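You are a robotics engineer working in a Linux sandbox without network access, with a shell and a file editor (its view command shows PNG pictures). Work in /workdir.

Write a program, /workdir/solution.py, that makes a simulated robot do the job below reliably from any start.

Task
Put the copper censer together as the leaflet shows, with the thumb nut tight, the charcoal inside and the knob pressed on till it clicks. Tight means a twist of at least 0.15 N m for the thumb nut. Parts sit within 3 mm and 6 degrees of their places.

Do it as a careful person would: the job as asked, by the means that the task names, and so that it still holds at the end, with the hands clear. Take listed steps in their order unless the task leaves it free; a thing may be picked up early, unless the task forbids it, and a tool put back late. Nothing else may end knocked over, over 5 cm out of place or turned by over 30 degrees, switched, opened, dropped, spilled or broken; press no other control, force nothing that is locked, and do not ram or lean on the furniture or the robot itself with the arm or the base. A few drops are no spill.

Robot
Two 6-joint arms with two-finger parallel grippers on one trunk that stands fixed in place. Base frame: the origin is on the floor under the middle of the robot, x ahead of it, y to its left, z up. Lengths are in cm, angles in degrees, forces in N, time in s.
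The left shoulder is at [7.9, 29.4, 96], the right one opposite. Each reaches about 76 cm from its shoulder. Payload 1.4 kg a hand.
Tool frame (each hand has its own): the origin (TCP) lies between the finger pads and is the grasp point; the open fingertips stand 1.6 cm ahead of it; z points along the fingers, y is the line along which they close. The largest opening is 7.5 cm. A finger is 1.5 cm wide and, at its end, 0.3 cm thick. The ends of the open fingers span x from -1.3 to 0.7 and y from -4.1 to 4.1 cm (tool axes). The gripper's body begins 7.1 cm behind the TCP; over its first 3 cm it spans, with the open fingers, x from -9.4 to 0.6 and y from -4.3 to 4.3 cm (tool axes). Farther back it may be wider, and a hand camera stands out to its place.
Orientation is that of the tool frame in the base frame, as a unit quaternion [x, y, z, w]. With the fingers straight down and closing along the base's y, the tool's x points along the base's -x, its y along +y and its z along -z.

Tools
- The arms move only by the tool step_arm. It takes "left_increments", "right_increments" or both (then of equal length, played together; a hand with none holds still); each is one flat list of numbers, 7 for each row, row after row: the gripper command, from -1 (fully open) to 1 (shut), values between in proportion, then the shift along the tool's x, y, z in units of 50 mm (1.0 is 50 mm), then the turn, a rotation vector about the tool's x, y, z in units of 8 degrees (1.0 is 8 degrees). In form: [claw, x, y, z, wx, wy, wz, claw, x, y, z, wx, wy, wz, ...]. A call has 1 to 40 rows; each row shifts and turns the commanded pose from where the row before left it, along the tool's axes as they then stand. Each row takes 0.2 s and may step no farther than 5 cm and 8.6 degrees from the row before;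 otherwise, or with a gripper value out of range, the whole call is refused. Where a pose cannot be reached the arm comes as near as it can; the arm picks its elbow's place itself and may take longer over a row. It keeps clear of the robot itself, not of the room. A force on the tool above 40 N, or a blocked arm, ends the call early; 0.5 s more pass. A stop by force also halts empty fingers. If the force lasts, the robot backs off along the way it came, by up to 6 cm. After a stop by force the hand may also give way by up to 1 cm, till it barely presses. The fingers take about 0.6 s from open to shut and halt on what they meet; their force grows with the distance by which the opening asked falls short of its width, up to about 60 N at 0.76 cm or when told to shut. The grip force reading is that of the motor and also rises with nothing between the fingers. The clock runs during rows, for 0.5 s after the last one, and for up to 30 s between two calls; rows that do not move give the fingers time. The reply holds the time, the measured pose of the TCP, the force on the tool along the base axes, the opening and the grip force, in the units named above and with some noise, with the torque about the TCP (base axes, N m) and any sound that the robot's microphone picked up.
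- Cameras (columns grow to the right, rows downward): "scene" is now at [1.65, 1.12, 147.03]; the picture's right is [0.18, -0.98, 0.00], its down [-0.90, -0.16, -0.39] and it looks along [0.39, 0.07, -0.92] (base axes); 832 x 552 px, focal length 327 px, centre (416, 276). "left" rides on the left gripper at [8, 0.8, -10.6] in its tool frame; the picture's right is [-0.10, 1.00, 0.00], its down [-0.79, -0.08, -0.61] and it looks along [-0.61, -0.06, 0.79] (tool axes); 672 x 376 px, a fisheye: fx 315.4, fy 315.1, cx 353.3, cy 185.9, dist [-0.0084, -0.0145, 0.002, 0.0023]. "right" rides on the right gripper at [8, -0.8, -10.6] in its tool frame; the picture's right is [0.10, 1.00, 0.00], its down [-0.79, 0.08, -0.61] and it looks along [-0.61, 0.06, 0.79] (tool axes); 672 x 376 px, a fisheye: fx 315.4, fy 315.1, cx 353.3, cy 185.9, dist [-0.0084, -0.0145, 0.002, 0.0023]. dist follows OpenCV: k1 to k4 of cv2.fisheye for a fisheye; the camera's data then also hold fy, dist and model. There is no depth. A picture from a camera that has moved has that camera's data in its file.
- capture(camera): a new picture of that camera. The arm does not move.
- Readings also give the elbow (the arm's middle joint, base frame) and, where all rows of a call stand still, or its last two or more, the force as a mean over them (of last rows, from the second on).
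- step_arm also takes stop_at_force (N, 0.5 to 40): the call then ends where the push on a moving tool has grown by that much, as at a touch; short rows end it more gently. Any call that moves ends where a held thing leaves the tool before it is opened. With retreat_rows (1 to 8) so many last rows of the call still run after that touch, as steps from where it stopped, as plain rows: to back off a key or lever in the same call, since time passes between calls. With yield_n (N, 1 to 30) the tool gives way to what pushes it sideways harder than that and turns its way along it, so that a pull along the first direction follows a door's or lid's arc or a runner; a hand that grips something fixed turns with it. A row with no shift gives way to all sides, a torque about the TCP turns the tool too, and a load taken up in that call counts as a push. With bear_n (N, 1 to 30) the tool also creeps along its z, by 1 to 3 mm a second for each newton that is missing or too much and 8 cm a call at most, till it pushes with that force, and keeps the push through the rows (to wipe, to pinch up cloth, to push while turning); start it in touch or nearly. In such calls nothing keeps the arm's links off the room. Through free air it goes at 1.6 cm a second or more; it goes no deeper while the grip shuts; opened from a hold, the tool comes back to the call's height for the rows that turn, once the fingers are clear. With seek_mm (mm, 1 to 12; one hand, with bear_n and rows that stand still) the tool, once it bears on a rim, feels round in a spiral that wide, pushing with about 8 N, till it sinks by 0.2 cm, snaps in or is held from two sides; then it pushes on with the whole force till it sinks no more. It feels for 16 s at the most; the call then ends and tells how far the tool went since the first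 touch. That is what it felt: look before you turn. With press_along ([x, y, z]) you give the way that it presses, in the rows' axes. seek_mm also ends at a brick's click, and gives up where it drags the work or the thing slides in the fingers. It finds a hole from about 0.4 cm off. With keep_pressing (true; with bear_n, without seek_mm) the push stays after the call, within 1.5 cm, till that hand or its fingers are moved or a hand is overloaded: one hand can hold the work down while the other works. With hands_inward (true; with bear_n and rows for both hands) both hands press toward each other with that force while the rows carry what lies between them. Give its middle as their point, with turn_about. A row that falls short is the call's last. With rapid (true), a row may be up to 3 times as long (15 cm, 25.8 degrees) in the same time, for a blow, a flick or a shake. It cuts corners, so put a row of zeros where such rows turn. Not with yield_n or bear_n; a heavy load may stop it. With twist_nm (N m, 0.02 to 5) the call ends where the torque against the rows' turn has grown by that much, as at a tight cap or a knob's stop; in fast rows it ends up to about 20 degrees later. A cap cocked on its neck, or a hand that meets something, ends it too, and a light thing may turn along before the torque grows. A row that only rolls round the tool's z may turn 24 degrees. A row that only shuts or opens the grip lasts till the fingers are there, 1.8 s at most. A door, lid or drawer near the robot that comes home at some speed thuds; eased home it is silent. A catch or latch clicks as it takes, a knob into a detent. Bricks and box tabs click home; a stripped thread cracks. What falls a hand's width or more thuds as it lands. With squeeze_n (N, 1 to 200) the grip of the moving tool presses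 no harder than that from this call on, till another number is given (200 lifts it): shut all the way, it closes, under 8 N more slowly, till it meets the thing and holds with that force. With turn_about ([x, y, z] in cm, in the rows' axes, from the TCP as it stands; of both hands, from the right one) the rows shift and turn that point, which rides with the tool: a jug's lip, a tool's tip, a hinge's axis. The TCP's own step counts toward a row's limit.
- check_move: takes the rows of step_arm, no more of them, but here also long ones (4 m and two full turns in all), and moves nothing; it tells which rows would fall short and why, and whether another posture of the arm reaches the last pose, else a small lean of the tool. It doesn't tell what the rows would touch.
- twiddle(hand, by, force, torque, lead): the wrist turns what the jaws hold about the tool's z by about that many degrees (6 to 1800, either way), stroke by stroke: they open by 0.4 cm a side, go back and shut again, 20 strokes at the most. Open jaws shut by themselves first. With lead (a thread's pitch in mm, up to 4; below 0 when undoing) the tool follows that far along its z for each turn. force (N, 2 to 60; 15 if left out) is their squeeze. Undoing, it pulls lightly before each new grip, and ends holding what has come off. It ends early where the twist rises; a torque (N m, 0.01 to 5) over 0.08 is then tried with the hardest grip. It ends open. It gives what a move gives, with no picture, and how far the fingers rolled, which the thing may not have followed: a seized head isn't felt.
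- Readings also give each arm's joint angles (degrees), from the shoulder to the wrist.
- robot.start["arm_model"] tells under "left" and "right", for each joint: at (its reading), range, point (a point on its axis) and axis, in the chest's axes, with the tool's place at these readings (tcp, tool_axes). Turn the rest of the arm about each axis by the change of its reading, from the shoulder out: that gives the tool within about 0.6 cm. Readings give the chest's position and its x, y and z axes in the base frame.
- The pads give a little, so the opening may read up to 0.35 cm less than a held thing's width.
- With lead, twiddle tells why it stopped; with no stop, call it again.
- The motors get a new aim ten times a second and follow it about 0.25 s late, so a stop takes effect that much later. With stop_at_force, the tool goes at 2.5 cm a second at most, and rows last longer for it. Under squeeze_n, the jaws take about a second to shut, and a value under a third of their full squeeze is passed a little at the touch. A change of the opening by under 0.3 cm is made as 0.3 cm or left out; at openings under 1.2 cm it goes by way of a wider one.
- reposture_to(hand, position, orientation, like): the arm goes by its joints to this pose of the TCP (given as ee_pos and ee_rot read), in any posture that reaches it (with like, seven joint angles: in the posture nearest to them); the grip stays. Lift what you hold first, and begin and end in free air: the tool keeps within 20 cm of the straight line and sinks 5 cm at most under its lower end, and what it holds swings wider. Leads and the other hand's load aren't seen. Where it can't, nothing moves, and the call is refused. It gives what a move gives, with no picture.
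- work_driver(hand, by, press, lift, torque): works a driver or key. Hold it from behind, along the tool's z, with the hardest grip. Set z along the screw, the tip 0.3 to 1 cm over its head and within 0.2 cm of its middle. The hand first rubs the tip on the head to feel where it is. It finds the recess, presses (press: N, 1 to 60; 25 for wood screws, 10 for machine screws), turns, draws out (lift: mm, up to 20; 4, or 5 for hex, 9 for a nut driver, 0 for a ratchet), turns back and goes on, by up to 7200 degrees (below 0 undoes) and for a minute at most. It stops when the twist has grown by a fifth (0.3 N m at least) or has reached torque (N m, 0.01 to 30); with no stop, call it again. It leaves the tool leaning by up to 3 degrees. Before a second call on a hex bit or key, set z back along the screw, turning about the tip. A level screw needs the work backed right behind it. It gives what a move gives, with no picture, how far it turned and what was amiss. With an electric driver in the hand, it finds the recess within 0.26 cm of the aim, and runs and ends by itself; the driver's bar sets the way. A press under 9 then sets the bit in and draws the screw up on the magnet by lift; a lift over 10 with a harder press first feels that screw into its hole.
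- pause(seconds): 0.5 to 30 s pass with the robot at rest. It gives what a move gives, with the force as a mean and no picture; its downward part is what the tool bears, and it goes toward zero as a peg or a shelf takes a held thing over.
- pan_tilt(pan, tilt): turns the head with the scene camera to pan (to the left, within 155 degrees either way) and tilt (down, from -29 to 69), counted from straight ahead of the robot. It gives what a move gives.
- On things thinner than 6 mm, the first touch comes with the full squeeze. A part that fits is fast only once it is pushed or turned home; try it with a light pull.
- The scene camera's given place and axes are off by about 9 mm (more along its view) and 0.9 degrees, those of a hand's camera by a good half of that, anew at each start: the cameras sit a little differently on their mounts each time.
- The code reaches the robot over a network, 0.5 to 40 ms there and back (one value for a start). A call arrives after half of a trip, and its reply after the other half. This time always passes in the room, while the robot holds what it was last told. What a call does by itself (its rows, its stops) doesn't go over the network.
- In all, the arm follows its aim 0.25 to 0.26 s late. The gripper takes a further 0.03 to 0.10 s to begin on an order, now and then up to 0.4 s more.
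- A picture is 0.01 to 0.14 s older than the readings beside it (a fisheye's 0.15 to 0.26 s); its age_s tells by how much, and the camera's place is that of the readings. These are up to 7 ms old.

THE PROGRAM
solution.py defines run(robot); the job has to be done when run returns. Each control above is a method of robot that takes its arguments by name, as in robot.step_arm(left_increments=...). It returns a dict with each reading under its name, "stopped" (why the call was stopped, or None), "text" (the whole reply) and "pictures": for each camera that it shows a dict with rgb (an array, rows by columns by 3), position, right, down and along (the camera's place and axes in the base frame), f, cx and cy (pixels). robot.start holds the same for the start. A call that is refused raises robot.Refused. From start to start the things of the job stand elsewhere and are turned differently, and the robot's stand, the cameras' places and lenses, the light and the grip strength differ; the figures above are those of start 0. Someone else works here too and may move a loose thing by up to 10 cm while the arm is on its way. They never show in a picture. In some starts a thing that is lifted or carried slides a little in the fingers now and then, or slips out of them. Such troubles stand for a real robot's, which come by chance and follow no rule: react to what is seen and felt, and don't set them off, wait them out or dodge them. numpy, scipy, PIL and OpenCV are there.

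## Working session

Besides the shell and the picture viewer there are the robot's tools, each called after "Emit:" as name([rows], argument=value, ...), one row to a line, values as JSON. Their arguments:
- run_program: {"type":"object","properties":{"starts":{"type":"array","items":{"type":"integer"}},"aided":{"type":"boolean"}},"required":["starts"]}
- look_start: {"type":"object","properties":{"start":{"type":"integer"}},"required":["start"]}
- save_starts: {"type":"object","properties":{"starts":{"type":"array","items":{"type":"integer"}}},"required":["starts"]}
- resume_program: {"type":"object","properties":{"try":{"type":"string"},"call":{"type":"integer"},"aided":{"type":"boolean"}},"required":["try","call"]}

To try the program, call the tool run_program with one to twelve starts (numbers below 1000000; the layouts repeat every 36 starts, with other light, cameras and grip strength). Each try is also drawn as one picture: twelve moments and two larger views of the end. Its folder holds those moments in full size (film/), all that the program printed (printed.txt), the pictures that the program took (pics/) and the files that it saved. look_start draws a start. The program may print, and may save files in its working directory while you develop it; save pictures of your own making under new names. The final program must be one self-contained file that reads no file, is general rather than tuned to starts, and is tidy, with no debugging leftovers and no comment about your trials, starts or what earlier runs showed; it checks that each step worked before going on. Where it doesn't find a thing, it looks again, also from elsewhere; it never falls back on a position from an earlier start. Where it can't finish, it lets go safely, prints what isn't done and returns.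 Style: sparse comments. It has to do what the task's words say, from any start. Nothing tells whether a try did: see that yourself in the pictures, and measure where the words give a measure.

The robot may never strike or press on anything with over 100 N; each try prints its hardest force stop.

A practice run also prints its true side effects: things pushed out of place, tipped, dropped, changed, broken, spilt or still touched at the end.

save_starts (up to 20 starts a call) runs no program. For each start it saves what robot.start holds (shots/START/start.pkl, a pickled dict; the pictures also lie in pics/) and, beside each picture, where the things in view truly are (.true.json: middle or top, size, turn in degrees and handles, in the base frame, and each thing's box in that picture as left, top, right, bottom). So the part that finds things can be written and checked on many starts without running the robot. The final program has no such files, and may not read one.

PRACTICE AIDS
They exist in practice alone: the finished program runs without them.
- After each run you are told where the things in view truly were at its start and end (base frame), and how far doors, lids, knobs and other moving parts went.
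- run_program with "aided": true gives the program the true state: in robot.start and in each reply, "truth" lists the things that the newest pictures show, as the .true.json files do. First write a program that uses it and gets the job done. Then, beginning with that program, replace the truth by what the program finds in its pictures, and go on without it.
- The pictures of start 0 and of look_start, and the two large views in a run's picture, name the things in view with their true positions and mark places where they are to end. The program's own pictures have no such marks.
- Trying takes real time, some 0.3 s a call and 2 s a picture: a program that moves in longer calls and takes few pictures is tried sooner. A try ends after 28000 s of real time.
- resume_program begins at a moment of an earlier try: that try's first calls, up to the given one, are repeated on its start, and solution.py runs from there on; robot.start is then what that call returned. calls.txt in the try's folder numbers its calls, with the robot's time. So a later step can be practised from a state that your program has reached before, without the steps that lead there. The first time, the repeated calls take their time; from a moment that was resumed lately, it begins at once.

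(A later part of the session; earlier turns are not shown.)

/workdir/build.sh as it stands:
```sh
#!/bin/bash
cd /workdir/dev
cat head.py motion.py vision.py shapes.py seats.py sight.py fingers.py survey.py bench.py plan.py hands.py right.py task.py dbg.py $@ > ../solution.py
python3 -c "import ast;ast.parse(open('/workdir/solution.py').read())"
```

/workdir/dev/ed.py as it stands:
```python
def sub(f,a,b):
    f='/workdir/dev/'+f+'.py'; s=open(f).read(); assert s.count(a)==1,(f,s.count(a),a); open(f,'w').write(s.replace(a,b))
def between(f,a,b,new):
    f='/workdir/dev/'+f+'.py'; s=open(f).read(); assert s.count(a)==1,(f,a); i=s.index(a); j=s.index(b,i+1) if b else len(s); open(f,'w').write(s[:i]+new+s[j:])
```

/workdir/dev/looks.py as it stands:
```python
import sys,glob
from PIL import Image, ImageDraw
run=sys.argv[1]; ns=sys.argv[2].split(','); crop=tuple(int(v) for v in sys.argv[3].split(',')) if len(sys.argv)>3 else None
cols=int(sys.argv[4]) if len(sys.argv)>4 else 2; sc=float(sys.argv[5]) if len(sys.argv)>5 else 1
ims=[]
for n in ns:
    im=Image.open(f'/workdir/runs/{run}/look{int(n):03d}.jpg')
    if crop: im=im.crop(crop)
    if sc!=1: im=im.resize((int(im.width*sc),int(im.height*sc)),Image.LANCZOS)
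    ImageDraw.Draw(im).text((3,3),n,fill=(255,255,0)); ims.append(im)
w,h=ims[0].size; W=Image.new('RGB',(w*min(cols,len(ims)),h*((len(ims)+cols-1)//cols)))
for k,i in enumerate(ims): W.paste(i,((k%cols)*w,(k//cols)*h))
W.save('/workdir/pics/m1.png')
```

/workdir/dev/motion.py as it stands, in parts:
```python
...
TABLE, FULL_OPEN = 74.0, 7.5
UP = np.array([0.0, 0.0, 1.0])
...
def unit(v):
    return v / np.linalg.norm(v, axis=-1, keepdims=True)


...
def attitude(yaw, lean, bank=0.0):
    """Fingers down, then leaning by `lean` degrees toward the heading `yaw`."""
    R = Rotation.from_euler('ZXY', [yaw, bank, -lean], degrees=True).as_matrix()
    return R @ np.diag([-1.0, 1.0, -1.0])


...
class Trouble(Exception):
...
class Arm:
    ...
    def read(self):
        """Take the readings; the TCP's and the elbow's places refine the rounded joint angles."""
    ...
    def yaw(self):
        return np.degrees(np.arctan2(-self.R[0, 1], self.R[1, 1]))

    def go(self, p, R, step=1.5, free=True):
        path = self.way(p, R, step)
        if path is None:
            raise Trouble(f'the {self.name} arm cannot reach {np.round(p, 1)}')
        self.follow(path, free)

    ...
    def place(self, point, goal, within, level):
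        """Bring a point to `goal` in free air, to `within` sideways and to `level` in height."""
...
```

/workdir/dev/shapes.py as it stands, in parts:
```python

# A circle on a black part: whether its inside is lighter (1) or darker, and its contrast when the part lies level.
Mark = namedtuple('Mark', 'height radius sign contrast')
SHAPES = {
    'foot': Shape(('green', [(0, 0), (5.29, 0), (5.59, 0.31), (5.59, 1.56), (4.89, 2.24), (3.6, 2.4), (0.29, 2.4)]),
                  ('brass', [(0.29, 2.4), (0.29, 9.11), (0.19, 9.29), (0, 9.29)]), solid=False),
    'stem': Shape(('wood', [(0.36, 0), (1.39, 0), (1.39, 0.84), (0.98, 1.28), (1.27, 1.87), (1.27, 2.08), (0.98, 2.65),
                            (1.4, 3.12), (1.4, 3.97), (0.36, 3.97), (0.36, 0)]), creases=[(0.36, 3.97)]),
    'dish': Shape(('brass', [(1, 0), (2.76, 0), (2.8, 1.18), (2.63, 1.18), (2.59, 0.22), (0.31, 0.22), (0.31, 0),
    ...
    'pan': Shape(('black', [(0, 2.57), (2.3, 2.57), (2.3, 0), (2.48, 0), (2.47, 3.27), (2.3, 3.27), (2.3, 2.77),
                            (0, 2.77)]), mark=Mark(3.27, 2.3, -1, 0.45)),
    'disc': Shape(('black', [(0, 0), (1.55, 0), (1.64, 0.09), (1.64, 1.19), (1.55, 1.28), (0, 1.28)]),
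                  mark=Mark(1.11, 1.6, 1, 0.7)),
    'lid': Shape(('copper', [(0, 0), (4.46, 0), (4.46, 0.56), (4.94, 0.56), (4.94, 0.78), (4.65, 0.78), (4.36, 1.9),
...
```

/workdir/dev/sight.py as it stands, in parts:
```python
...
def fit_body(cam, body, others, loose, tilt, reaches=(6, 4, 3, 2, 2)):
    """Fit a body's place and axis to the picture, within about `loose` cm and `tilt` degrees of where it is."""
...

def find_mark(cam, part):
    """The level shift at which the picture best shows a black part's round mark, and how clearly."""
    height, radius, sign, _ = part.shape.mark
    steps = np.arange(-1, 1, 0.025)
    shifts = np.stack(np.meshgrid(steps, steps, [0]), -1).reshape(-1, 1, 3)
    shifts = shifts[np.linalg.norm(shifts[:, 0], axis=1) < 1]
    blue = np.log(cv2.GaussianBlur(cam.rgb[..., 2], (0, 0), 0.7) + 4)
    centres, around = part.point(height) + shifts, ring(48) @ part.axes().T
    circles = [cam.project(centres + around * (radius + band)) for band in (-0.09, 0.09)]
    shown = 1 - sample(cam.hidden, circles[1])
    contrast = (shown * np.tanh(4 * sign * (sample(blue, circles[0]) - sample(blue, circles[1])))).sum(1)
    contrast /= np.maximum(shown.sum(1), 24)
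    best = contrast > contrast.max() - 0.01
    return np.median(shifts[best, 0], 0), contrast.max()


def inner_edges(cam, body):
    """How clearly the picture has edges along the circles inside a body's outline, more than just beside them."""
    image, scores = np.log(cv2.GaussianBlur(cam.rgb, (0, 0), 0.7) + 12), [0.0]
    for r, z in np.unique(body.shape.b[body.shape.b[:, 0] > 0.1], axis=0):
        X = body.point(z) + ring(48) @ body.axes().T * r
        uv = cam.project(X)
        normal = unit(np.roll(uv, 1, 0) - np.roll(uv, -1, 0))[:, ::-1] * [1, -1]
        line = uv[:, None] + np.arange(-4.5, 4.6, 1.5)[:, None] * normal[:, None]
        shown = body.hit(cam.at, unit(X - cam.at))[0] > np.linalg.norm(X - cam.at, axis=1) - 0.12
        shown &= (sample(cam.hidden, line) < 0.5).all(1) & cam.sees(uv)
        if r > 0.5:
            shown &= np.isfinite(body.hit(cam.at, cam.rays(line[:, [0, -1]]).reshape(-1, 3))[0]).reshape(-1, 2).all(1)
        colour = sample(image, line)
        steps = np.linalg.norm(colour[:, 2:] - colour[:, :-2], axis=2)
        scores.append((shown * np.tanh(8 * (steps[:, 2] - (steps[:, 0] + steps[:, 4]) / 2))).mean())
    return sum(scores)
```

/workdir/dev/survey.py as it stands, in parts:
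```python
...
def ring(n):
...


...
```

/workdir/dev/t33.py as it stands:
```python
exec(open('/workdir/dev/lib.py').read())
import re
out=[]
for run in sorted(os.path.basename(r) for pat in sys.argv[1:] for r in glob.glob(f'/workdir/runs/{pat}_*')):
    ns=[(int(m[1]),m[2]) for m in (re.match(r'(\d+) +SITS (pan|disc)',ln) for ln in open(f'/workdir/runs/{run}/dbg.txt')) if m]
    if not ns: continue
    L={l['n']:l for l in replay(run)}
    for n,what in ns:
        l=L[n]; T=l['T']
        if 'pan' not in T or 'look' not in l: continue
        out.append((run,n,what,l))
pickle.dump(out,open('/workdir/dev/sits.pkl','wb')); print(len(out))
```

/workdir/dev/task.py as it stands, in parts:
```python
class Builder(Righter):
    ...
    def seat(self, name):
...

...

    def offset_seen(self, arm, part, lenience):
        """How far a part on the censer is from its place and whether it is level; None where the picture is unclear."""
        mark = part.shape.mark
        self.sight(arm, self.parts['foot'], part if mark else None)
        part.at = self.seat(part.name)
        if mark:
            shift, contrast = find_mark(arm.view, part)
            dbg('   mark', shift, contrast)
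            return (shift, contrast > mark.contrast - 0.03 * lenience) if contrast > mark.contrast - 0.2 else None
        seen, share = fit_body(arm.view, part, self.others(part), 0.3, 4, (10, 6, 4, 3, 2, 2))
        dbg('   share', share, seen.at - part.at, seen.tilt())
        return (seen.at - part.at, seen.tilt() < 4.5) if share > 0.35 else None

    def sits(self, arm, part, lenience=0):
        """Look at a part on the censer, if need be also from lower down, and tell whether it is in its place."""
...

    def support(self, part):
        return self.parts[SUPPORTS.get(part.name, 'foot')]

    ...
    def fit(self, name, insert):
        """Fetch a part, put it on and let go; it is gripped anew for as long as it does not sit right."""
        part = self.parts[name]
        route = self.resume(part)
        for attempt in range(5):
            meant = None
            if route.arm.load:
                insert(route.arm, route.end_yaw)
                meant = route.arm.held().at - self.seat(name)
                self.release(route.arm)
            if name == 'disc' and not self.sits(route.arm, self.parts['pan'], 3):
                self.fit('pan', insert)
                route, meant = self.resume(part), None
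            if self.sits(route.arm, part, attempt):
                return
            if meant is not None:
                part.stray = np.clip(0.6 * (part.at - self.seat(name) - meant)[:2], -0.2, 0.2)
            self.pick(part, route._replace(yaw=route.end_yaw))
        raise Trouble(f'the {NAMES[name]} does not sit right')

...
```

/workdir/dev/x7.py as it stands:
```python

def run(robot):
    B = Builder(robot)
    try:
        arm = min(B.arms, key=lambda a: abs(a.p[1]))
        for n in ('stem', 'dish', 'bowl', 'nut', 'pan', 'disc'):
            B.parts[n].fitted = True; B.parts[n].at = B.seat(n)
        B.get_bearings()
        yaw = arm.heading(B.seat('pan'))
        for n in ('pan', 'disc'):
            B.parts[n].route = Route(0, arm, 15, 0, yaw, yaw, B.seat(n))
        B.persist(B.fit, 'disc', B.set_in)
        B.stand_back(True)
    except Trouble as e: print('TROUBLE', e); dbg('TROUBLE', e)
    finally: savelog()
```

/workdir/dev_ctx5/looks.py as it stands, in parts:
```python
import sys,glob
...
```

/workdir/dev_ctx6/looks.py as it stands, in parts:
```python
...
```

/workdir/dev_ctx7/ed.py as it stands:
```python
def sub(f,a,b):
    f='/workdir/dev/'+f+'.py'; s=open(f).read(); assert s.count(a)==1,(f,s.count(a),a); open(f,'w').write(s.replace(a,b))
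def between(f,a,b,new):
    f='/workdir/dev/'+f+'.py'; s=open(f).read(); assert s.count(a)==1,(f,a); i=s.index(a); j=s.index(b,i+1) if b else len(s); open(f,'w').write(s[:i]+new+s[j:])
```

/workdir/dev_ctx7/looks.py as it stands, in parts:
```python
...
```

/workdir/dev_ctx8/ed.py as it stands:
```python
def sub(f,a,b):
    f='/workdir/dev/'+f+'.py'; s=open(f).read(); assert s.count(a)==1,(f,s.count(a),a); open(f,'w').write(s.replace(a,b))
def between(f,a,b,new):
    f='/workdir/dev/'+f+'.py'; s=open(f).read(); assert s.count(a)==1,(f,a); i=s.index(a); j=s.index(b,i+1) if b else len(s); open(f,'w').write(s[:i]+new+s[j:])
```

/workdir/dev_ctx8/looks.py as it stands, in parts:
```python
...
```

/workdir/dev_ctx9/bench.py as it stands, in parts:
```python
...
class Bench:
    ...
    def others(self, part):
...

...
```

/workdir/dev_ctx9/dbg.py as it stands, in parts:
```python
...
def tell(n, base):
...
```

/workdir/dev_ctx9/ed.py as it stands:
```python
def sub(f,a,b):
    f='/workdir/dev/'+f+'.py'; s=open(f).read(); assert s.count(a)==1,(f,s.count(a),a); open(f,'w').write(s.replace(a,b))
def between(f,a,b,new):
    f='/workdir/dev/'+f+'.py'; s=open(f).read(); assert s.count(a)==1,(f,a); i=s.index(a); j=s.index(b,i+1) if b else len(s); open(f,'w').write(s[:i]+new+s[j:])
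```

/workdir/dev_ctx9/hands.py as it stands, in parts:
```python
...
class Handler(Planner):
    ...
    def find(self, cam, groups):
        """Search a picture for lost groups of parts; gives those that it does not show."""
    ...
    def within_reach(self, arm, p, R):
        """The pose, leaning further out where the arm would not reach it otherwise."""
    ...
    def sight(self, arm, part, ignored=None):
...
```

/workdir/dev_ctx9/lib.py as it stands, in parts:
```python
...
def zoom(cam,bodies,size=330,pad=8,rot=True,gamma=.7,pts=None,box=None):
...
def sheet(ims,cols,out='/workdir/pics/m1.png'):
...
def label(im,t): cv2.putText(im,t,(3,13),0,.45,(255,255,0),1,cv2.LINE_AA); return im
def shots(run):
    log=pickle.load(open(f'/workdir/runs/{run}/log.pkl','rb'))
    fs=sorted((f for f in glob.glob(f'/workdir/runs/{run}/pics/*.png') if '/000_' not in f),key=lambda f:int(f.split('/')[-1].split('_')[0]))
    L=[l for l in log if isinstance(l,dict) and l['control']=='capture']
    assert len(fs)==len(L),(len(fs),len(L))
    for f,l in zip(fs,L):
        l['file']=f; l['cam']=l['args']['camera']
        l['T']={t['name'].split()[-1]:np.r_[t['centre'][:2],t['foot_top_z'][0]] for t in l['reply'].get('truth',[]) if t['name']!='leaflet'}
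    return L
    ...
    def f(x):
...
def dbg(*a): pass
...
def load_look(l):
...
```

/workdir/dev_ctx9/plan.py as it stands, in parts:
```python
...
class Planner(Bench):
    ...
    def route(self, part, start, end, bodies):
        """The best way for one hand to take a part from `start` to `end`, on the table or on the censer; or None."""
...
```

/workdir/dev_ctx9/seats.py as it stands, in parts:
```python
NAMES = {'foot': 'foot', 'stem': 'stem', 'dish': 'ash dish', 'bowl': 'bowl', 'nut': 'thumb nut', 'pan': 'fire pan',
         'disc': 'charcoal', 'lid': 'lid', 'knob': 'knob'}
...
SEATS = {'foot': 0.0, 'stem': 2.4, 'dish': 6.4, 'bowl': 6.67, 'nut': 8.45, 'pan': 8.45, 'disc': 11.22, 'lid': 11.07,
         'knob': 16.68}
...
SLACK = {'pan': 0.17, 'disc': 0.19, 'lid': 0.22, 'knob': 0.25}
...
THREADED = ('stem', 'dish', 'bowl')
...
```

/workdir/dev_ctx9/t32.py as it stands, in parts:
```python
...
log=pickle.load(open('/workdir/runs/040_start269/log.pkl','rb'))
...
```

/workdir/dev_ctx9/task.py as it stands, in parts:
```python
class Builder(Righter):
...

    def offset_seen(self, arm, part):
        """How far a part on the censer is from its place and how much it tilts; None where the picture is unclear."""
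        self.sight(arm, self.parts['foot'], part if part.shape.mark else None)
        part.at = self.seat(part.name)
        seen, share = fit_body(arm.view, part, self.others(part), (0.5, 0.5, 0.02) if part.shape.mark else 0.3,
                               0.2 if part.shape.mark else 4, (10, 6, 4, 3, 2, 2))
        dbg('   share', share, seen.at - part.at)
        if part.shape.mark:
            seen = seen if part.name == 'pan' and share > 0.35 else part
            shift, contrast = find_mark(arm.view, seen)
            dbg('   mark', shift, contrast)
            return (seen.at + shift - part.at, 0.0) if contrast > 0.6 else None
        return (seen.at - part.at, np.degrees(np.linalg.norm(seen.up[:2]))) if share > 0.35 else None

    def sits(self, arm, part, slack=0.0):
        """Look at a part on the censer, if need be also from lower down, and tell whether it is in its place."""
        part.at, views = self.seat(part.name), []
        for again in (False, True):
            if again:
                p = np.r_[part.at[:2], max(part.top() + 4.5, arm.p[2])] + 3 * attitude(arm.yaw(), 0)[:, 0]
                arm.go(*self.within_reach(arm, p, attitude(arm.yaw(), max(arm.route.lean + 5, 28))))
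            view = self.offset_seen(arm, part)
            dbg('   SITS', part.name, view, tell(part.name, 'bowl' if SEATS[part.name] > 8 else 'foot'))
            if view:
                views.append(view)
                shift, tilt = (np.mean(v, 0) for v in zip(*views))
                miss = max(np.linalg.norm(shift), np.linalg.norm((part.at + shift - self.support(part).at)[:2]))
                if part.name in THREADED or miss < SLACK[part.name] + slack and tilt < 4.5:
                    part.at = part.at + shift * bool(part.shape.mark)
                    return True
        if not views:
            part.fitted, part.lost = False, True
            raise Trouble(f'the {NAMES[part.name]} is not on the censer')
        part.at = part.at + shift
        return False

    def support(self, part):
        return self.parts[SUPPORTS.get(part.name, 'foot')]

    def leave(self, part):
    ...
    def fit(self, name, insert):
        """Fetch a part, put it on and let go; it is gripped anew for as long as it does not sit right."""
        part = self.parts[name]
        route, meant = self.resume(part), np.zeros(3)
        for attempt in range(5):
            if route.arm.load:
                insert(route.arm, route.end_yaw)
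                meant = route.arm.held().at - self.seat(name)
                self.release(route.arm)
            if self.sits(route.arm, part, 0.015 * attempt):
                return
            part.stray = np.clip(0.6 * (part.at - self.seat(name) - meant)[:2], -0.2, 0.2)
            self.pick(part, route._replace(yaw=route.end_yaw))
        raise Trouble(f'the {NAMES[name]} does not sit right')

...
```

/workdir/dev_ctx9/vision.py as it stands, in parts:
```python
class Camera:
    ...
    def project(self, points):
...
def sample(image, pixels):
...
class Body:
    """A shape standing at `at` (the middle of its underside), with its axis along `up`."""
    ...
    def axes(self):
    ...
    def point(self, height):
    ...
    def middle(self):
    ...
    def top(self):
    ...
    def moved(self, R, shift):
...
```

Emit:
resume_program(try="040_start260", call=502, aided=true)

```text
start 260: the program ran to its end; ended at 1009 s after 59 calls; force stops 0; side effects: none; picture: runs/042_start260/film.png
truly, at the start (base frame, cm): onyx censer foot middle [51.3, -1.2, 78.7], turned -175.0 degrees; turned stem middle [30.9, -11.2, 76.0], turned -48.0 degrees; brass ash dish middle [33.9, 10.5, 74.6], turned -70.0 degrees; copper bowl middle [50.9, 16.7, 76.5], turned -59.0 degrees; iron fire pan middle [38.1, -0.5, 75.6], turned 131.0 degrees; charcoal disc middle [32.0, -32.1, 74.6], turned 46.0 degrees; pierced lid middle [44.7, -26.1, 77.2], turned 169.0 degrees; thumb nut middle [32.3, -20.2, 74.7], turned 64.0 degrees; wooden knob middle [46.5, -16.9, 75.2], turned -45.0 degrees; leaflet middle [69.5, -5.9, 87.3], turned -90.0 degrees
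truly, at the end (base frame, cm): onyx censer foot middle [36.9, -3.9, 78.7], turned -38.0 degrees; turned stem middle [36.9, -3.8, 78.4], turned 93.0 degrees; brass ash dish middle [36.9, -3.8, 81.0], turned 45.0 degrees; copper bowl middle [36.9, -3.8, 83.2], turned 34.0 degrees; iron fire pan middle [36.9, -3.7, 84.1], turned 134.0 degrees; charcoal disc middle [36.5, -4.1, 86.2], turned 157.0 degrees; pierced lid middle [44.7, -26.1, 77.2], turned 169.0 degrees; wooden knob middle [46.5, -16.9, 75.2], turned -45.0 degrees
```

```bash
cd /workdir; grep -E "SET|SITS|PICK|RETRY|mark|width|TROUBLE" runs/042_start260/dbg.txt | cut -c1-200; ls runs/042_start260/look*; python3 dev/looks.py 042_start260 $(ls runs/042_start260/look* | tail -1 | sed 's/.*look0*//;s/.jpg//') 450,250,900,600 1 2.0
```

```text
13    mark [0.33 0.18 0.  ] 0.9842055
13    SITS pan (array([0.33, 0.18, 0.  ]), np.True_) TRUE pan off [0.3 0.1] z 0.01 tilt 0 rel 101 base yaw 34
16    mark [0.28 0.1  0.  ] 0.53332114
16    SITS pan (array([0.28, 0.1 , 0.  ]), np.True_) TRUE pan off [0.3 0.1] z 0.01 tilt 0 rel 101 base yaw 34
19    mark [0.33 0.13 0.  ] 0.9731371
19    SITS pan (array([0.33, 0.13, 0.  ]), np.True_) TRUE pan off [0.3 0.1] z 0.01 tilt 0 rel 101 base yaw 34
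22    mark [0.29 0.11 0.  ] 0.49807635
22    SITS pan (array([0.29, 0.11, 0.  ]), np.True_) TRUE pan off [0.3 0.1] z 0.01 tilt 0 rel 101 base yaw 34
22 PICK pan (15, 0, np.float64(40.37352192549373), np.float64(40.37352192549373), array([36.58, -4.  , 82.45]), 0) right
34    width 4.95 moved [-0.06 -0.05 -0.23]
45    SET [0. 0.] -> [-0.02  0.08] gap 0.25 -0.14 TRUE pan off [0.  0.1] z 0.11 tilt 1 rel 100 base yaw 34 clear 1.23
52    mark [0.  0.1 0. ] 0.97883844
52    SITS pan (array([0. , 0.1, 0. ]), np.True_) TRUE pan off [0.  0.1] z 0.01 tilt 0 rel 100 base yaw 34
55    mark [-0.21  0.04  0.  ] 0.70939046
55    SITS disc (array([-0.21,  0.04,  0.  ]), np.True_) TRUE disc off [-0.4 -0.3] z 0.34 tilt 12 rel 123 base yaw 34
58    mark [0.05 0.24 0.  ] 0.67157555
58    SITS disc (array([0.05, 0.24, 0.  ]), np.False_) TRUE disc off [-0.4 -0.3] z 0.34 tilt 12 rel 123 base yaw 34
runs/042_start260/look006.jpg
runs/042_start260/look010.jpg
runs/042_start260/look013.jpg
runs/042_start260/look016.jpg
runs/042_start260/look019.jpg
runs/042_start260/look022.jpg
runs/042_start260/look026.jpg
runs/042_start260/look029.jpg
runs/042_start260/look033.jpg
runs/042_start260/look037.jpg
runs/042_start260/look040.jpg
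runs/042_start260/look045.jpg
runs/042_start260/look052.jpg
runs/042_start260/look055.jpg
runs/042_start260/look058.jpg
```

View /workdir/pics/m1.png

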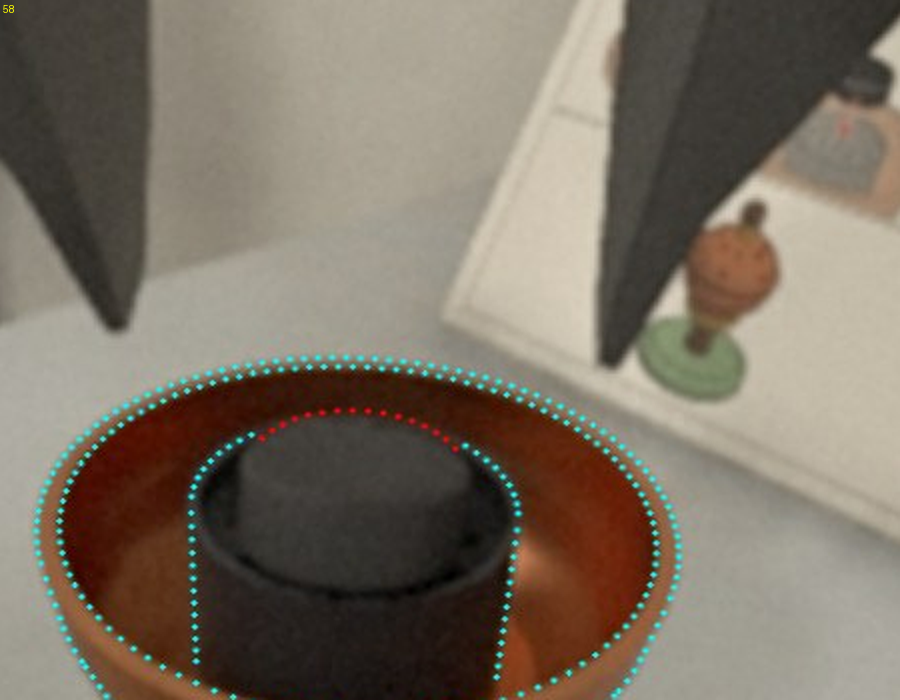

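```bash
cd /workdir; python3 dev/t33.py 031 033 035 036 037 040 041 042; cat > dev/t38.py <<'E'
exec(open('/workdir/dev/lib.py').read())
D=[d for d in pickle.load(open('/workdir/dev/sits.pkl','rb')) if d[2]=='disc' and 'disc' in d[3]['T'] and d[3]['T']['pan']['centre'][2]<84.3]
ims=[]
odd=[d for d in D if d[3]['T']['disc']['tilt']>5]; flat=[d for d in D if d[3]['T']['disc']['tilt']<=5]
print(len(odd),len(flat))
for run,n,what,l in odd+flat[::3][:32-len(odd)]:
    T=l['T']; cam,P,_=load_look(l)
    at=np.r_[P['foot'].at[:2],TABLE+SEATS['disc']]
    u=cam.project(at+UP*.5); h=3.0*cam.f[0]/np.linalg.norm(at-cam.at)
    b=np.log(cv2.GaussianBlur(cam.rgb[...,2],(0,0),.7)+4); m=np.median(b[int(u[1])-8:int(u[1])+8,int(u[0])-8:int(u[0])+8])
    cam.rgb=np.repeat(np.clip(140+(b-m)*200,0,255)[...,None],3,2).astype(np.float32)
    ims.append(label(zoom(cam,[],220,box=(*u,h),gamma=1),f"{run[-3:]} {n} t{T['disc']['tilt']}"))
sheet(ims,8)
E
python3 dev/t38.py
```

```text
7 80Traceback (most recent call last):
  File "/workdir/dev/t33.py", line 7, in <module>
    L={l['n']:l for l in replay(run)}
                         ~~~~~~^^^^^
  File "<string>", line 78, in replay
AssertionError: (16, 15)
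```

View /workdir/pics/m1.png

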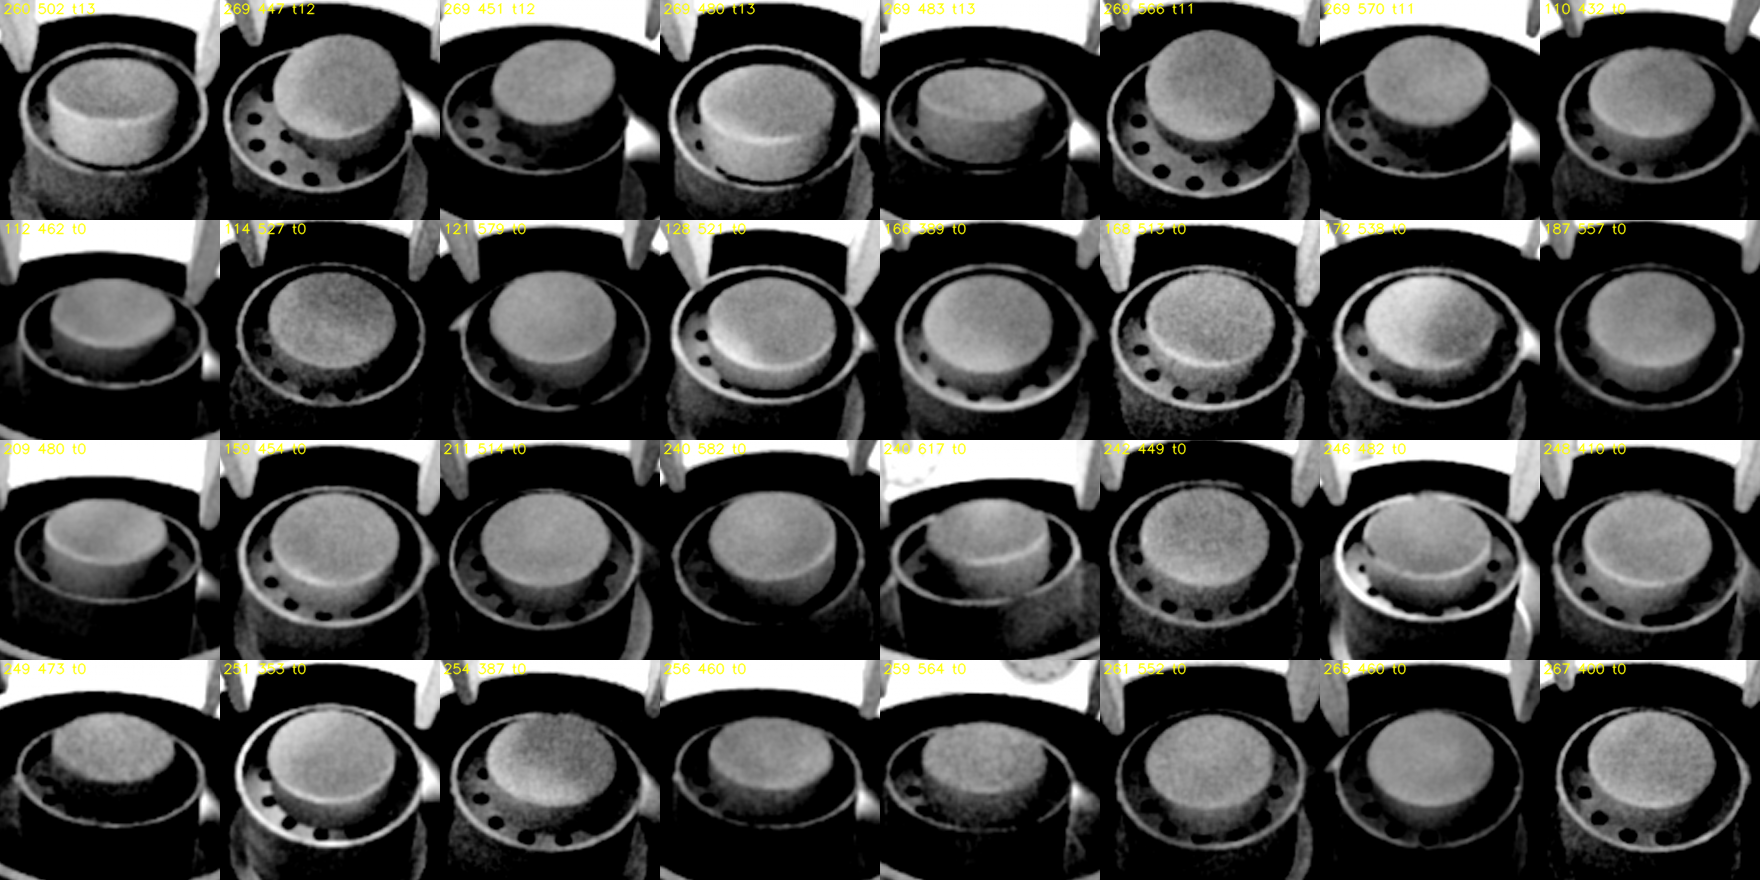

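```bash
cd /workdir; sed -i "s|    assert len(fs)==len(L),(len(fs),len(L))\n    for f,l in zip(fs,L): l\['file'\]|XX|" dev/lib.py; python3 - <<'E'
s=open('/workdir/dev/lib.py').read()
s=s.replace("""    assert len(fs)==len(L),(len(fs),len(L))
    for f,l in zip(fs,L): l['file']=f; l['T']""","""    fs=fs[len(fs)-len(L):]
    for f,l in zip(fs,L): l['file']=f; l['T']""")
open('/workdir/dev/lib.py','w').write(s)
E
python3 dev/t33.py 031 033 035 036 037 040 041 042; cat > dev/t39.py <<'E'
exec(open('/workdir/dev/lib.py').read())
D=[d for d in pickle.load(open('/workdir/dev/sits.pkl','rb')) if d[2]=='disc' and 'disc' in d[3]['T'] and d[3]['T']['pan']['centre'][2]<84.3]
def fm(cam, part, reach, mark, k=4):
    height, radius, sign, _ = mark
    steps = np.arange(-reach, reach, 0.025)
    shifts = np.stack(np.meshgrid(steps, steps, [0]), -1).reshape(-1, 1, 3)
    shifts = shifts[np.linalg.norm(shifts[:, 0], axis=1) < reach]
    blue = np.log(cv2.GaussianBlur(cam.rgb[..., 2], (0, 0), 0.7) + 4)
    centres, around = part.point(height) + shifts, ring(48) @ part.axes().T
    circles = [cam.project(centres + around * (radius + band)) for band in (-0.09, 0.09)]
    shown = 1 - sample(cam.hidden, circles[1])
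    contrast = (shown * np.tanh(k * sign * (sample(blue, circles[0]) - sample(blue, circles[1])))).sum(1)
    contrast /= np.maximum(shown.sum(1), 24)
    best = contrast > contrast.max() - 0.01
    return np.median(shifts[best, 0], 0), contrast.max()
C=[(d,)+load_look(d[3])[:2] for d in D]
for mark,k in (((1.11,1.6,1,0),4),((1.2,1.64,1,0),4),((1.2,1.64,1,0),10)):
  print(mark,k); flat=[];err=[]
  for (run,n,what,l),cam,P in C:
    T=l['T']; foot=P['foot'].at[:2]
    base=np.mean([T[q]['centre'][:2] for q in ('foot','bowl','stem','dish','nut') if q in T],0)
    pan=np.r_[foot,TABLE+SEATS['pan']]; pan=pan+fm(cam,Body(SHAPES['pan'],pan),1,SHAPES['pan'].mark)[0]
    at=np.r_[pan[:2],TABLE+SEATS['disc']]
    s,c=fm(cam,Body(SHAPES['disc'],at),0.75,mark,k)
    T2=[]
    for way in ring(16):
        b=Body(SHAPES['disc'],at+0.72*way+UP*0.37,unit(UP-0.22*way)); s2,c2=fm(cam,b,0.15,mark,k); T2.append((c2,(b.middle()+s2)[:2]-foot))
    c2,m=max(T2,key=lambda t:t[0]); tr=T['disc']['centre'][:2]-base
    R=l['look']['Rt']; a=unit(np.array([R[1,1],-R[0,1]])); W=np.array([a,[-a[1],a[0]]])
    if T['disc']['tilt']>5: print('  tilted',run[-3:],n,'flat %.2f tilted %.2f'%(c,c2),'err',m-tr,'true rel pan',np.linalg.norm(np.subtract(T['disc']['centre'][:2],T['pan']['centre'][:2])).round(2))
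    else: flat.append((round(float(c-c2),2),run[-3:],n)); err.append(W@((at+s)[:2]-foot-tr))
  print('  flat margins',sorted(flat)[:8],'err',np.mean(err,0),np.std(err,0))
E
python3 dev/t39.py
```

```text
166
(1.11, 1.6, 1, 0) 4
  tilted 260 502 flat 0.69 tilted 0.69 err [ 0.01 -0.  ] true rel pan 0.64
  tilted 269 447 flat 0.58 tilted 0.95 err [-0.06  0.  ] true rel pan 0.63
  tilted 269 451 flat 0.63 tilted 0.97 err [-0.08  0.13] true rel pan 0.63
  tilted 269 480 flat 0.63 tilted 0.72 err [ 0.09 -0.07] true rel pan 0.57
  tilted 269 483 flat 0.67 tilted 0.77 err [-0.04  0.11] true rel pan 0.57
  tilted 269 566 flat 0.53 tilted 0.96 err [-0.05 -0.15] true rel pan 0.58
  tilted 269 570 flat 0.57 tilted 0.97 err [-0.06 -0.04] true rel pan 0.58
  tilted 260 55 flat 0.71 tilted 0.71 err [-0.01  0.06] true rel pan 0.57
  tilted 260 58 flat 0.67 tilted 0.53 err [-0.01  0.04] true rel pan 0.57
  flat margins [(0.17, '246', 482), (0.2, '254', 387), (0.22, '168', 465), (0.24, '156', 419), (0.24, '249', 469), (0.25, '213', 511), (0.25, '240', 582), (0.27, '110', 432)] err [-0.  0.] [0.05 0.05]
(1.2, 1.64, 1, 0) 4
  tilted 260 502 flat 0.73 tilted 0.79 err [-0.06 -0.08] true rel pan 0.64
  tilted 269 447 flat 0.65 tilted 0.93 err [-0.11 -0.12] true rel pan 0.63
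  tilted 269 451 flat 0.65 tilted 0.97 err [-0.16 -0.07] true rel pan 0.63
  tilted 269 480 flat 0.71 tilted 0.85 err [ 0.03 -0.15] true rel pan 0.57
  tilted 269 483 flat 0.68 tilted 0.81 err [-0.14  0.01] true rel pan 0.57
  tilted 269 566 flat 0.59 tilted 0.98 err [-0.05 -0.16] true rel pan 0.58
  tilted 269 570 flat 0.61 tilted 0.96 err [-0.05 -0.05] true rel pan 0.58
  tilted 260 55 flat 0.74 tilted 0.78 err [-0.1 -0. ] true rel pan 0.57
  tilted 260 58 flat 0.68 tilted 0.59 err [-0.04  0.05] true rel pan 0.57
  flat margins [(0.12, '246', 482), (0.24, '156', 419), (0.25, '254', 387), (0.29, '262', 443), (0.3, '124', 452), (0.3, '139', 571), (0.3, '166', 393), (0.3, '249', 469)] err [-0.09 -0.  ] [0.05 0.05]
(1.2, 1.64, 1, 0) 10
  tilted 260 502 flat 0.84 tilted 0.91 err [-0.09 -0.08] true rel pan 0.64
  tilted 269 447 flat 0.74 tilted 0.99 err [-0.11 -0.09] true rel pan 0.63
  tilted 269 451 flat 0.72 tilted 1.00 err [-0.12 -0.05] true rel pan 0.63
  tilted 269 480 flat 0.84 tilted 0.97 err [ 0.01 -0.16] true rel pan 0.57
  tilted 269 483 flat 0.82 tilted 0.95 err [-0.12 -0.04] true rel pan 0.57
  tilted 269 566 flat 0.67 tilted 1.00 err [-0.01 -0.13] true rel pan 0.58
  tilted 269 570 flat 0.68 tilted 1.00 err [-0.04 -0.03] true rel pan 0.58
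  tilted 260 55 flat 0.85 tilted 0.91 err [-0.1  -0.03] true rel pan 0.57
  tilted 260 58 flat 0.79 tilted 0.82 err [-0.09 -0.01] true rel pan 0.57
  flat margins [(0.19, '246', 482), (0.23, '243', 371), (0.26, '121', 579), (0.28, '156', 419), (0.28, '166', 393), (0.29, '265', 460), (0.29, '270', 505), (0.3, '139', 571)] err [-0.09 -0.  ] [0.05 0.05]
```

```bash
cd /workdir; cat > /tmp/e2.py <<'E'
exec(open('/workdir/dev/ed.py').read())
between('task',"    def offset_seen(","    def support(",'''    def offset_seen(self, arm, part):
        """How far a part on the censer is from its place and how much it tilts; None where the picture is unclear."""
        self.sight(arm, self.parts['foot'], part if part.shape.mark else None)
        part.at = self.seat(part.name)
        if part.shape.mark:
            contrast, seen = find_mark(arm.view, part, 1.0)
            dbg('   mark', contrast, seen.at - part.at)
            if part.name == 'disc':
                contrast, seen = max((contrast, seen), find_propped(arm.view, self.parts['pan']), key=lambda f: f[0])
            clear = contrast > part.shape.mark.contrast
        else:
            seen, share = fit_body(arm.view, part, self.others(part), 0.3, 4, (10, 6, 4, 3, 2, 2))
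            dbg('   share', share, seen.at - part.at)
            clear = share > 0.35
        return (seen.middle() - part.middle(), seen.tilt()) if clear else None

    def sits(self, arm, part, slack=0.0):
        """Look at a part on the censer, if need be also from lower down, and tell whether it is in its place."""
        part.at, views = self.seat(part.name), []
        for again in (False, True):
            if again:
                p = np.r_[part.at[:2], max(part.top() + 4.5, arm.p[2])] + 3 * attitude(arm.yaw(), 0)[:, 0]
                arm.go(*self.within_reach(arm, p, attitude(arm.yaw(), max(arm.route.lean + 5, 28))))
            view = self.offset_seen(arm, part)
            dbg('   SITS', part.name, view, tell(part.name, 'bowl' if SEATS[part.name] > 8 else 'foot'))
            if view:
                views.append(view)
                shift, tilt = (np.mean(v, 0) for v in zip(*views))
                miss = max(np.linalg.norm(shift), np.linalg.norm((part.at + shift - self.support(part).at)[:2]))
                if part.name in THREADED or miss < SLACK[part.name] + slack and tilt < 4.5:
                    part.at = part.at + shift * bool(part.shape.mark)
                    return True
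        if not views:
            part.fitted, part.lost = False, True
            raise Trouble(f'the {NAMES[part.name]} is not on the censer')
        part.at = part.at + shift
        return False

''')
sub('task',"self.parts['pan'], 3)","self.parts['pan'], 0.05)")
sub('task',"self.sits(route.arm, part, attempt)","self.sits(route.arm, part, 0.015 * attempt)")
between('sight',"def find_mark(","def inner_edges(",'''def find_mark(cam, body, reach):
    """Shift a black body to where the picture best shows its round mark; gives the contrast and the shifted body."""
    height, radius, sign, _ = body.shape.mark
    steps = np.arange(-reach, reach, 0.025)
    shifts = np.stack(np.meshgrid(steps, steps, [0]), -1).reshape(-1, 1, 3)
    shifts = shifts[np.linalg.norm(shifts[:, 0], axis=1) < reach]
    blue = np.log(cv2.GaussianBlur(cam.rgb[..., 2], (0, 0), 0.7) + 4)
    centres, around = body.point(height) + shifts, ring(48) @ body.axes().T
    circles = [cam.project(centres + around * (radius + band)) for band in (-0.09, 0.09)]
    shown = 1 - sample(cam.hidden, circles[1])
    contrast = (shown * np.tanh(8 * sign * (sample(blue, circles[0]) - sample(blue, circles[1])))).sum(1)
    contrast /= np.maximum(shown.sum(1), 24)
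    return contrast.max(), body.moved(np.eye(3), np.median(shifts[contrast > contrast.max() - 0.01, 0], 0))


def find_propped(cam, pan):
    """The same for the charcoal propped on the pan's rim, which gets the benefit of the doubt."""
    at = np.r_[pan.at[:2], TABLE + SEATS['disc'] + 0.37]
    finds = [find_mark(cam, Body(SHAPES['disc'], at + 0.72 * way, unit(UP - 0.22 * way)), 0.15) for way in ring(16)]
    contrast, body = max(finds, key=lambda find: find[0])
    return contrast + 0.08, body


''')
sub('shapes',"Mark(1.11, 1.6, 1, 0.7)","Mark(1.15, 1.63, 1, 0.65)")
sub('shapes',"and its contrast when the part lies level.","and the least contrast that shows it.")
E
python3 /tmp/e2.py; cat > dev/t39.py <<'E'
exec(open('/workdir/dev/lib.py').read())
D=pickle.load(open('/workdir/dev/sits.pkl','rb'))
R_={}
def add(k,v): R_.setdefault(k,[]).append(v)
for run,n,what,l in D:
    cam,P,_=load_look(l); T=l['T']; foot=P['foot'].at[:2]
    base=np.mean([T[q]['centre'][:2] for q in ('foot','bowl','stem','dish','nut') if q in T],0)
    R=l['look']['Rt']; a=unit(np.array([R[1,1],-R[0,1]])); W=np.array([a,[-a[1],a[0]]])
    c,pan=find_mark(cam,Body(SHAPES['pan'],np.r_[foot,TABLE+SEATS['pan']]),1)
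    if T['pan']['centre'][2]>84.3: add('pan absent',c); continue
    add('pan c',c); add('pan err',W@(pan.at[:2]-foot-T['pan']['centre'][:2]+base))
    c,b=find_mark(cam,Body(SHAPES['disc'],np.r_[foot,TABLE+SEATS['disc']]),1); c2,b2=find_propped(cam,pan)
    if what=='pan': add('disc absent',max(c,c2)); continue
    if 'disc' not in T: continue
    k='tilted' if T['disc']['tilt']>5 else 'flat'
    add(k+' margin',c-c2); add(k+' c',max(c,c2)); add(k+' err',W@((b if c>c2 else b2).middle()[:2]-foot-T['disc']['centre'][:2]+base))
for k,v in sorted(R_.items()):
    v=np.array(v); print(k,len(v),*((v.mean(0),v.std(0),np.abs(v).max(0)) if v.ndim>1 else (np.sort(v)[:6],np.sort(v)[-4:])))
E
python3 dev/t39.py
```

```text
disc absent 73 [0.46 0.49 0.5  0.51 0.51 0.53] [0.99 1.   1.   1.02]
flat c 81 [0.62 0.86 0.86 0.87 0.87 0.92] [1. 1. 1. 1.]
flat err 81 [-0.04  0.  ] [0.05 0.05] [0.26 0.17]
flat margin 81 [0.1  0.15 0.16 0.16 0.18 0.19] [0.43 0.43 0.44 0.45]
pan absent 3 [0.22 0.36 0.42] [0.22 0.36 0.42]
pan c 163 [0.48 0.49 0.53 0.54 0.55 0.56] [1. 1. 1. 1.]
pan err 163 [ 0.03 -0.  ] [0.06 0.05] [0.26 0.11]
tilted c 9 [0.82 0.96 0.96 1.   1.03 1.07] [1.07 1.08 1.08 1.08]
tilted err 9 [-0.06  0.02] [0.03 0.08] [0.12 0.13]
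tilted margin 9 [-0.46 -0.41 -0.37 -0.36 -0.24 -0.21] [-0.21 -0.16 -0.14 -0.04]
```

```bash
cd /workdir; python3 - <<'E'
s=open('/workdir/dev/t39.py').read()
s=s.replace("    add('pan c',c);","    lean=np.degrees(np.arcsin(R[:2,2]@a)); e=W@(pan.at[:2]-foot-T['pan']['centre'][:2]+base)\n    if c<.6 or abs(e).max()>.15: print('pan',run,n,what,round(lean),round(c,2),e)\n    add('pan c',c);")
s=s.replace("if what=='pan': add('disc absent',max(c,c2)); continue","if what=='pan':\n        if run[:3]<'041': add('disc absent',max(c,c2))\n        continue")
s=s.replace("    add(k+' margin'","    e=W@((b if c>c2 else b2).middle()[:2]-foot-T['disc']['centre'][:2]+base)\n    if max(c,c2)<.85 or abs(e).max()>.15: print('disc',run,n,k,round(lean),round(c,2),round(c2,2),e)\n    add(k+' margin'")
open('/workdir/dev/t39.py','w').write(s)
E
python3 dev/t39.py
```

```text
pan 031_start112 459 disc 15 0.96 [0.16 0.06]
pan 031_start113 403 disc 28 0.59 [ 0.06 -0.08]
pan 031_start117 442 disc 13 0.75 [ 0.17 -0.05]
pan 031_start121 478 pan 27 0.67 [ 0.26 -0.07]
pan 031_start121 579 disc 14 0.57 [0.01 0.09]
pan 031_start124 452 disc 15 0.58 [0.01 0.02]
pan 033_start166 393 disc 28 0.53 [ 0.05 -0.08]
pan 033_start166 422 disc 16 0.58 [ 0.08 -0.04]
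pan 033_start172 542 disc 28 0.59 [ 0.09 -0.06]
pan 033_start209 480 disc 28 0.59 [-0.03 -0.05]
pan 033_start213 511 disc 17 0.58 [ 0.06 -0.07]
pan 036_start168 469 disc 25 0.6 [ 0.01 -0.07]
pan 036_start211 517 disc 28 0.58 [-0.01 -0.  ]
pan 036_start211 555 disc 15 0.56 [ 0.07 -0.03]
pan 036_start240 582 disc 18 0.57 [-0.1   0.01]
pan 036_start240 614 disc 18 0.55 [ 0.01 -0.1 ]
disc 036_start240 614 flat 18 0.96 0.57 [-0.1  -0.17]
pan 036_start242 449 disc 13 0.96 [0.17 0.08]
disc 036_start246 482 flat 18 0.62 0.52 [-0.14 -0.04]
pan 036_start246 486 disc 27 0.56 [-0.    0.04]
pan 037_start248 413 disc 28 0.56 [0.   0.03]
pan 037_start252 433 disc 14 0.58 [ 0.13 -0.06]
disc 037_start256 457 flat 15 0.99 0.58 [-0.15  0.  ]
pan 037_start256 460 disc 27 0.59 [0. 0.]
pan 040_start265 460 disc 14 0.68 [ 0.16 -0.02]
disc 040_start266 450 flat 15 1.0 0.63 [-0.26 -0.02]
pan 040_start270 505 disc 13 0.56 [ 0.03 -0.04]
pan 041_start269 17 pan 28 0.59 [-0.03  0.02]
pan 041_start269 24 pan 28 0.59 [-0.    0.04]
pan 042_start260 16 pan 29 0.54 [-0.04 -0.03]
pan 042_start260 22 pan 28 0.49 [-0.04 -0.  ]
pan 042_start260 58 disc 29 0.48 [-0.08 -0.06]
disc 042_start260 58 tilted 29 0.77 0.82 [-0.02  0.03]
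disc absent 63 [0.46 0.49 0.5  0.51 0.51 0.53] [0.72 0.73 0.74 0.75]
flat c 81 [0.62 0.86 0.86 0.87 0.87 0.92] [1. 1. 1. 1.]
flat err 81 [-0.04  0.  ] [0.05 0.05] [0.26 0.17]
flat margin 81 [0.1  0.15 0.16 0.16 0.18 0.19] [0.43 0.43 0.44 0.45]
pan absent 3 [0.22 0.36 0.42] [0.22 0.36 0.42]
pan c 163 [0.48 0.49 0.53 0.54 0.55 0.56] [1. 1. 1. 1.]
pan err 163 [ 0.03 -0.  ] [0.06 0.05] [0.26 0.11]
tilted c 9 [0.82 0.96 0.96 1.   1.03 1.07] [1.07 1.08 1.08 1.08]
tilted err 9 [-0.06  0.02] [0.03 0.08] [0.12 0.13]
tilted margin 9 [-0.46 -0.41 -0.37 -0.36 -0.24 -0.21] [-0.21 -0.16 -0.14 -0.04]
```

```bash
cd /workdir; cat > dev/t40.py <<'E'
exec(open('/workdir/dev/lib.py').read())
D=pickle.load(open('/workdir/dev/sits.pkl','rb'))
def fm(cam, body, reach, arc, radius,height,k):
    sign=-1
    steps = np.arange(-reach, reach, 0.025)
    shifts = np.stack(np.meshgrid(steps, steps, [0]), -1).reshape(-1, 1, 3)
    shifts = shifts[np.linalg.norm(shifts[:, 0], axis=1) < reach]
    blue = np.log(cv2.GaussianBlur(cam.rgb[..., 2], (0, 0), 0.7) + 4)
    centres, around = body.point(height) + shifts, ring(48) @ body.axes().T
    around = around[around[:, :2] @ unit((cam.at - body.at)[:2]) > arc]
    circles = [cam.project(centres + around * (radius + band)) for band in (-0.09, 0.09)]
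    shown = 1 - sample(cam.hidden, circles[1])
    contrast = (shown * np.tanh(k * sign * (sample(blue, circles[0]) - sample(blue, circles[1])))).sum(1)
    contrast /= np.maximum(shown.sum(1), 24)
    return contrast.max(), body.moved(np.eye(3), np.median(shifts[contrast > contrast.max() - 0.01, 0], 0))
C=[(d,)+load_look(d[3])[:2] for d in D]
for arc,r,h,k in ((-1.1,2.3,3.27,4),(-.5,2.3,3.27,4),(-.5,2.3,3.27,8),(-.3,2.3,3.27,8),(-.65,2.3,3.27,8)):
  R_={}
  def add(k,v): R_.setdefault(k,[]).append(v)
  for (run,n,what,l),cam,P in C:
    T=l['T']; foot=P['foot'].at[:2]
    base=np.mean([T[q]['centre'][:2] for q in ('foot','bowl','stem','dish','nut') if q in T],0)
    R=l['look']['Rt']; a=unit(np.array([R[1,1],-R[0,1]])); W=np.array([a,[-a[1],a[0]]])
    c,pan=fm(cam,Body(SHAPES['pan'],np.r_[foot,TABLE+SEATS['pan']]),1,arc,r,h,k)
    if T['pan']['centre'][2]>84.3: add('absent',c); continue
    add('c',c); add('err '+what,W@(pan.at[:2]-foot-T['pan']['centre'][:2]+base))
  print(arc,k)
  for k,v in sorted(R_.items()):
    v=np.array(v); print('  ',k,len(v),*((v.mean(0),v.std(0),np.sort(np.linalg.norm(v,axis=1))[-5:]) if v.ndim>1 else (np.sort(v)[:6],)))
E
python3 dev/t40.py
```

```text
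-1.1 4
   absent 3 [0.14 0.25 0.28]
   c 163 [0.5  0.5  0.51 0.51 0.51 0.53]
   err disc 90 [ 0.04 -0.  ] [0.06 0.05] [0.15 0.15 0.17 0.17 0.17]
   err pan 73 [ 0.02 -0.  ] [0.05 0.05] [0.11 0.11 0.11 0.12 0.27]
-0.5 4
   absent 3 [0.24 0.32 0.34]
   c 163 [0.5  0.5  0.54 0.61 0.65 0.67]
   err disc 90 [ 0.01 -0.01] [0.06 0.05] [0.13 0.13 0.17 0.23 0.25]
   err pan 73 [0.02 0.  ] [0.05 0.05] [0.11 0.11 0.12 0.13 0.28]
-0.5 8
   absent 3 [0.38 0.44 0.49]
   c 163 [0.55 0.57 0.58 0.7  0.74 0.77]
   err disc 90 [ 0.01 -0.  ] [0.06 0.05] [0.14 0.15 0.16 0.21 0.25]
   err pan 73 [ 0.02 -0.  ] [0.05 0.05] [0.12 0.13 0.13 0.13 0.27]
-0.3 8
   absent 3 [0.39 0.42 0.52]
   c 163 [0.51 0.51 0.54 0.67 0.71 0.74]
   err disc 90 [ 0.01 -0.  ] [0.07 0.05] [0.14 0.15 0.17 0.21 0.24]
   err pan 73 [ 0.02 -0.  ] [0.05 0.05] [0.12 0.13 0.13 0.15 0.27]
-0.65 8
   absent 3 [0.33 0.42 0.49]
   c 163 [0.59 0.61 0.61 0.73 0.76 0.78]
   err disc 90 [ 0.02 -0.01] [0.06 0.05] [0.14 0.15 0.15 0.2  0.23]
   err pan 73 [ 0.02 -0.  ] [0.05 0.05] [0.11 0.12 0.13 0.13 0.27]
```

```bash
cd /workdir; cat > /tmp/e2.py <<'E'
exec(open('/workdir/dev/ed.py').read())
sub('shapes',"Mark(1.15, 1.63, 1, 0.65)","Mark(1.12, 1.63, 8, 0.7)")
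sub('shapes',"Mark(3.27, 2.3, -1, 0.45)","Mark(3.3, 2.3, -4, 0.4)")
sub('shapes',"# A circle on a black part: whether its inside is lighter (1) or darker, and the least contrast that shows it.","# A circle on a black part: a gain (below 0 where its inside is the darker) and the least contrast that shows it.")
sub('shapes',"height radius sign contrast","height radius gain contrast")
sub('sight',"height, radius, sign, _ =","height, radius, gain, _ =")
sub('sight',"np.tanh(8 * sign * (","np.tanh(gain * (")
E
python3 /tmp/e2.py; python3 dev/t39.py | grep -v "^pan 0"
```

```text
disc 036_start240 614 flat 18 0.96 0.67 [-0.07 -0.18]
disc 036_start246 482 flat 18 0.62 0.51 [-0.12 -0.03]
disc 040_start266 450 flat 15 1.0 0.68 [-0.24 -0.01]
disc 042_start260 58 tilted 29 0.77 0.79 [-0.01  0.03]
disc absent 63 [0.46 0.47 0.51 0.52 0.52 0.53] [0.73 0.73 0.74 0.75]
flat c 81 [0.62 0.86 0.86 0.87 0.87 0.91] [1. 1. 1. 1.]
flat err 81 [-0.01  0.  ] [0.05 0.05] [0.24 0.18]
flat margin 81 [0.11 0.13 0.15 0.16 0.17 0.17] [0.45 0.45 0.46 0.47]
pan absent 3 [0.14 0.25 0.27] [0.14 0.25 0.27]
pan c 163 [0.5  0.5  0.51 0.51 0.52 0.53] [0.98 0.98 0.98 0.98]
pan err 163 [ 0. -0.] [0.06 0.05] [0.19 0.12]
tilted c 9 [0.79 0.96 0.96 1.   1.03 1.07] [1.07 1.08 1.08 1.08]
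tilted err 9 [-0.04  0.02] [0.04 0.07] [0.11 0.12]
tilted margin 9 [-0.47 -0.41 -0.38 -0.37 -0.24 -0.21] [-0.21 -0.16 -0.14 -0.02]
```

```bash
cd /workdir; ./build.sh x7.py; echo ok
```

```text
ok
```

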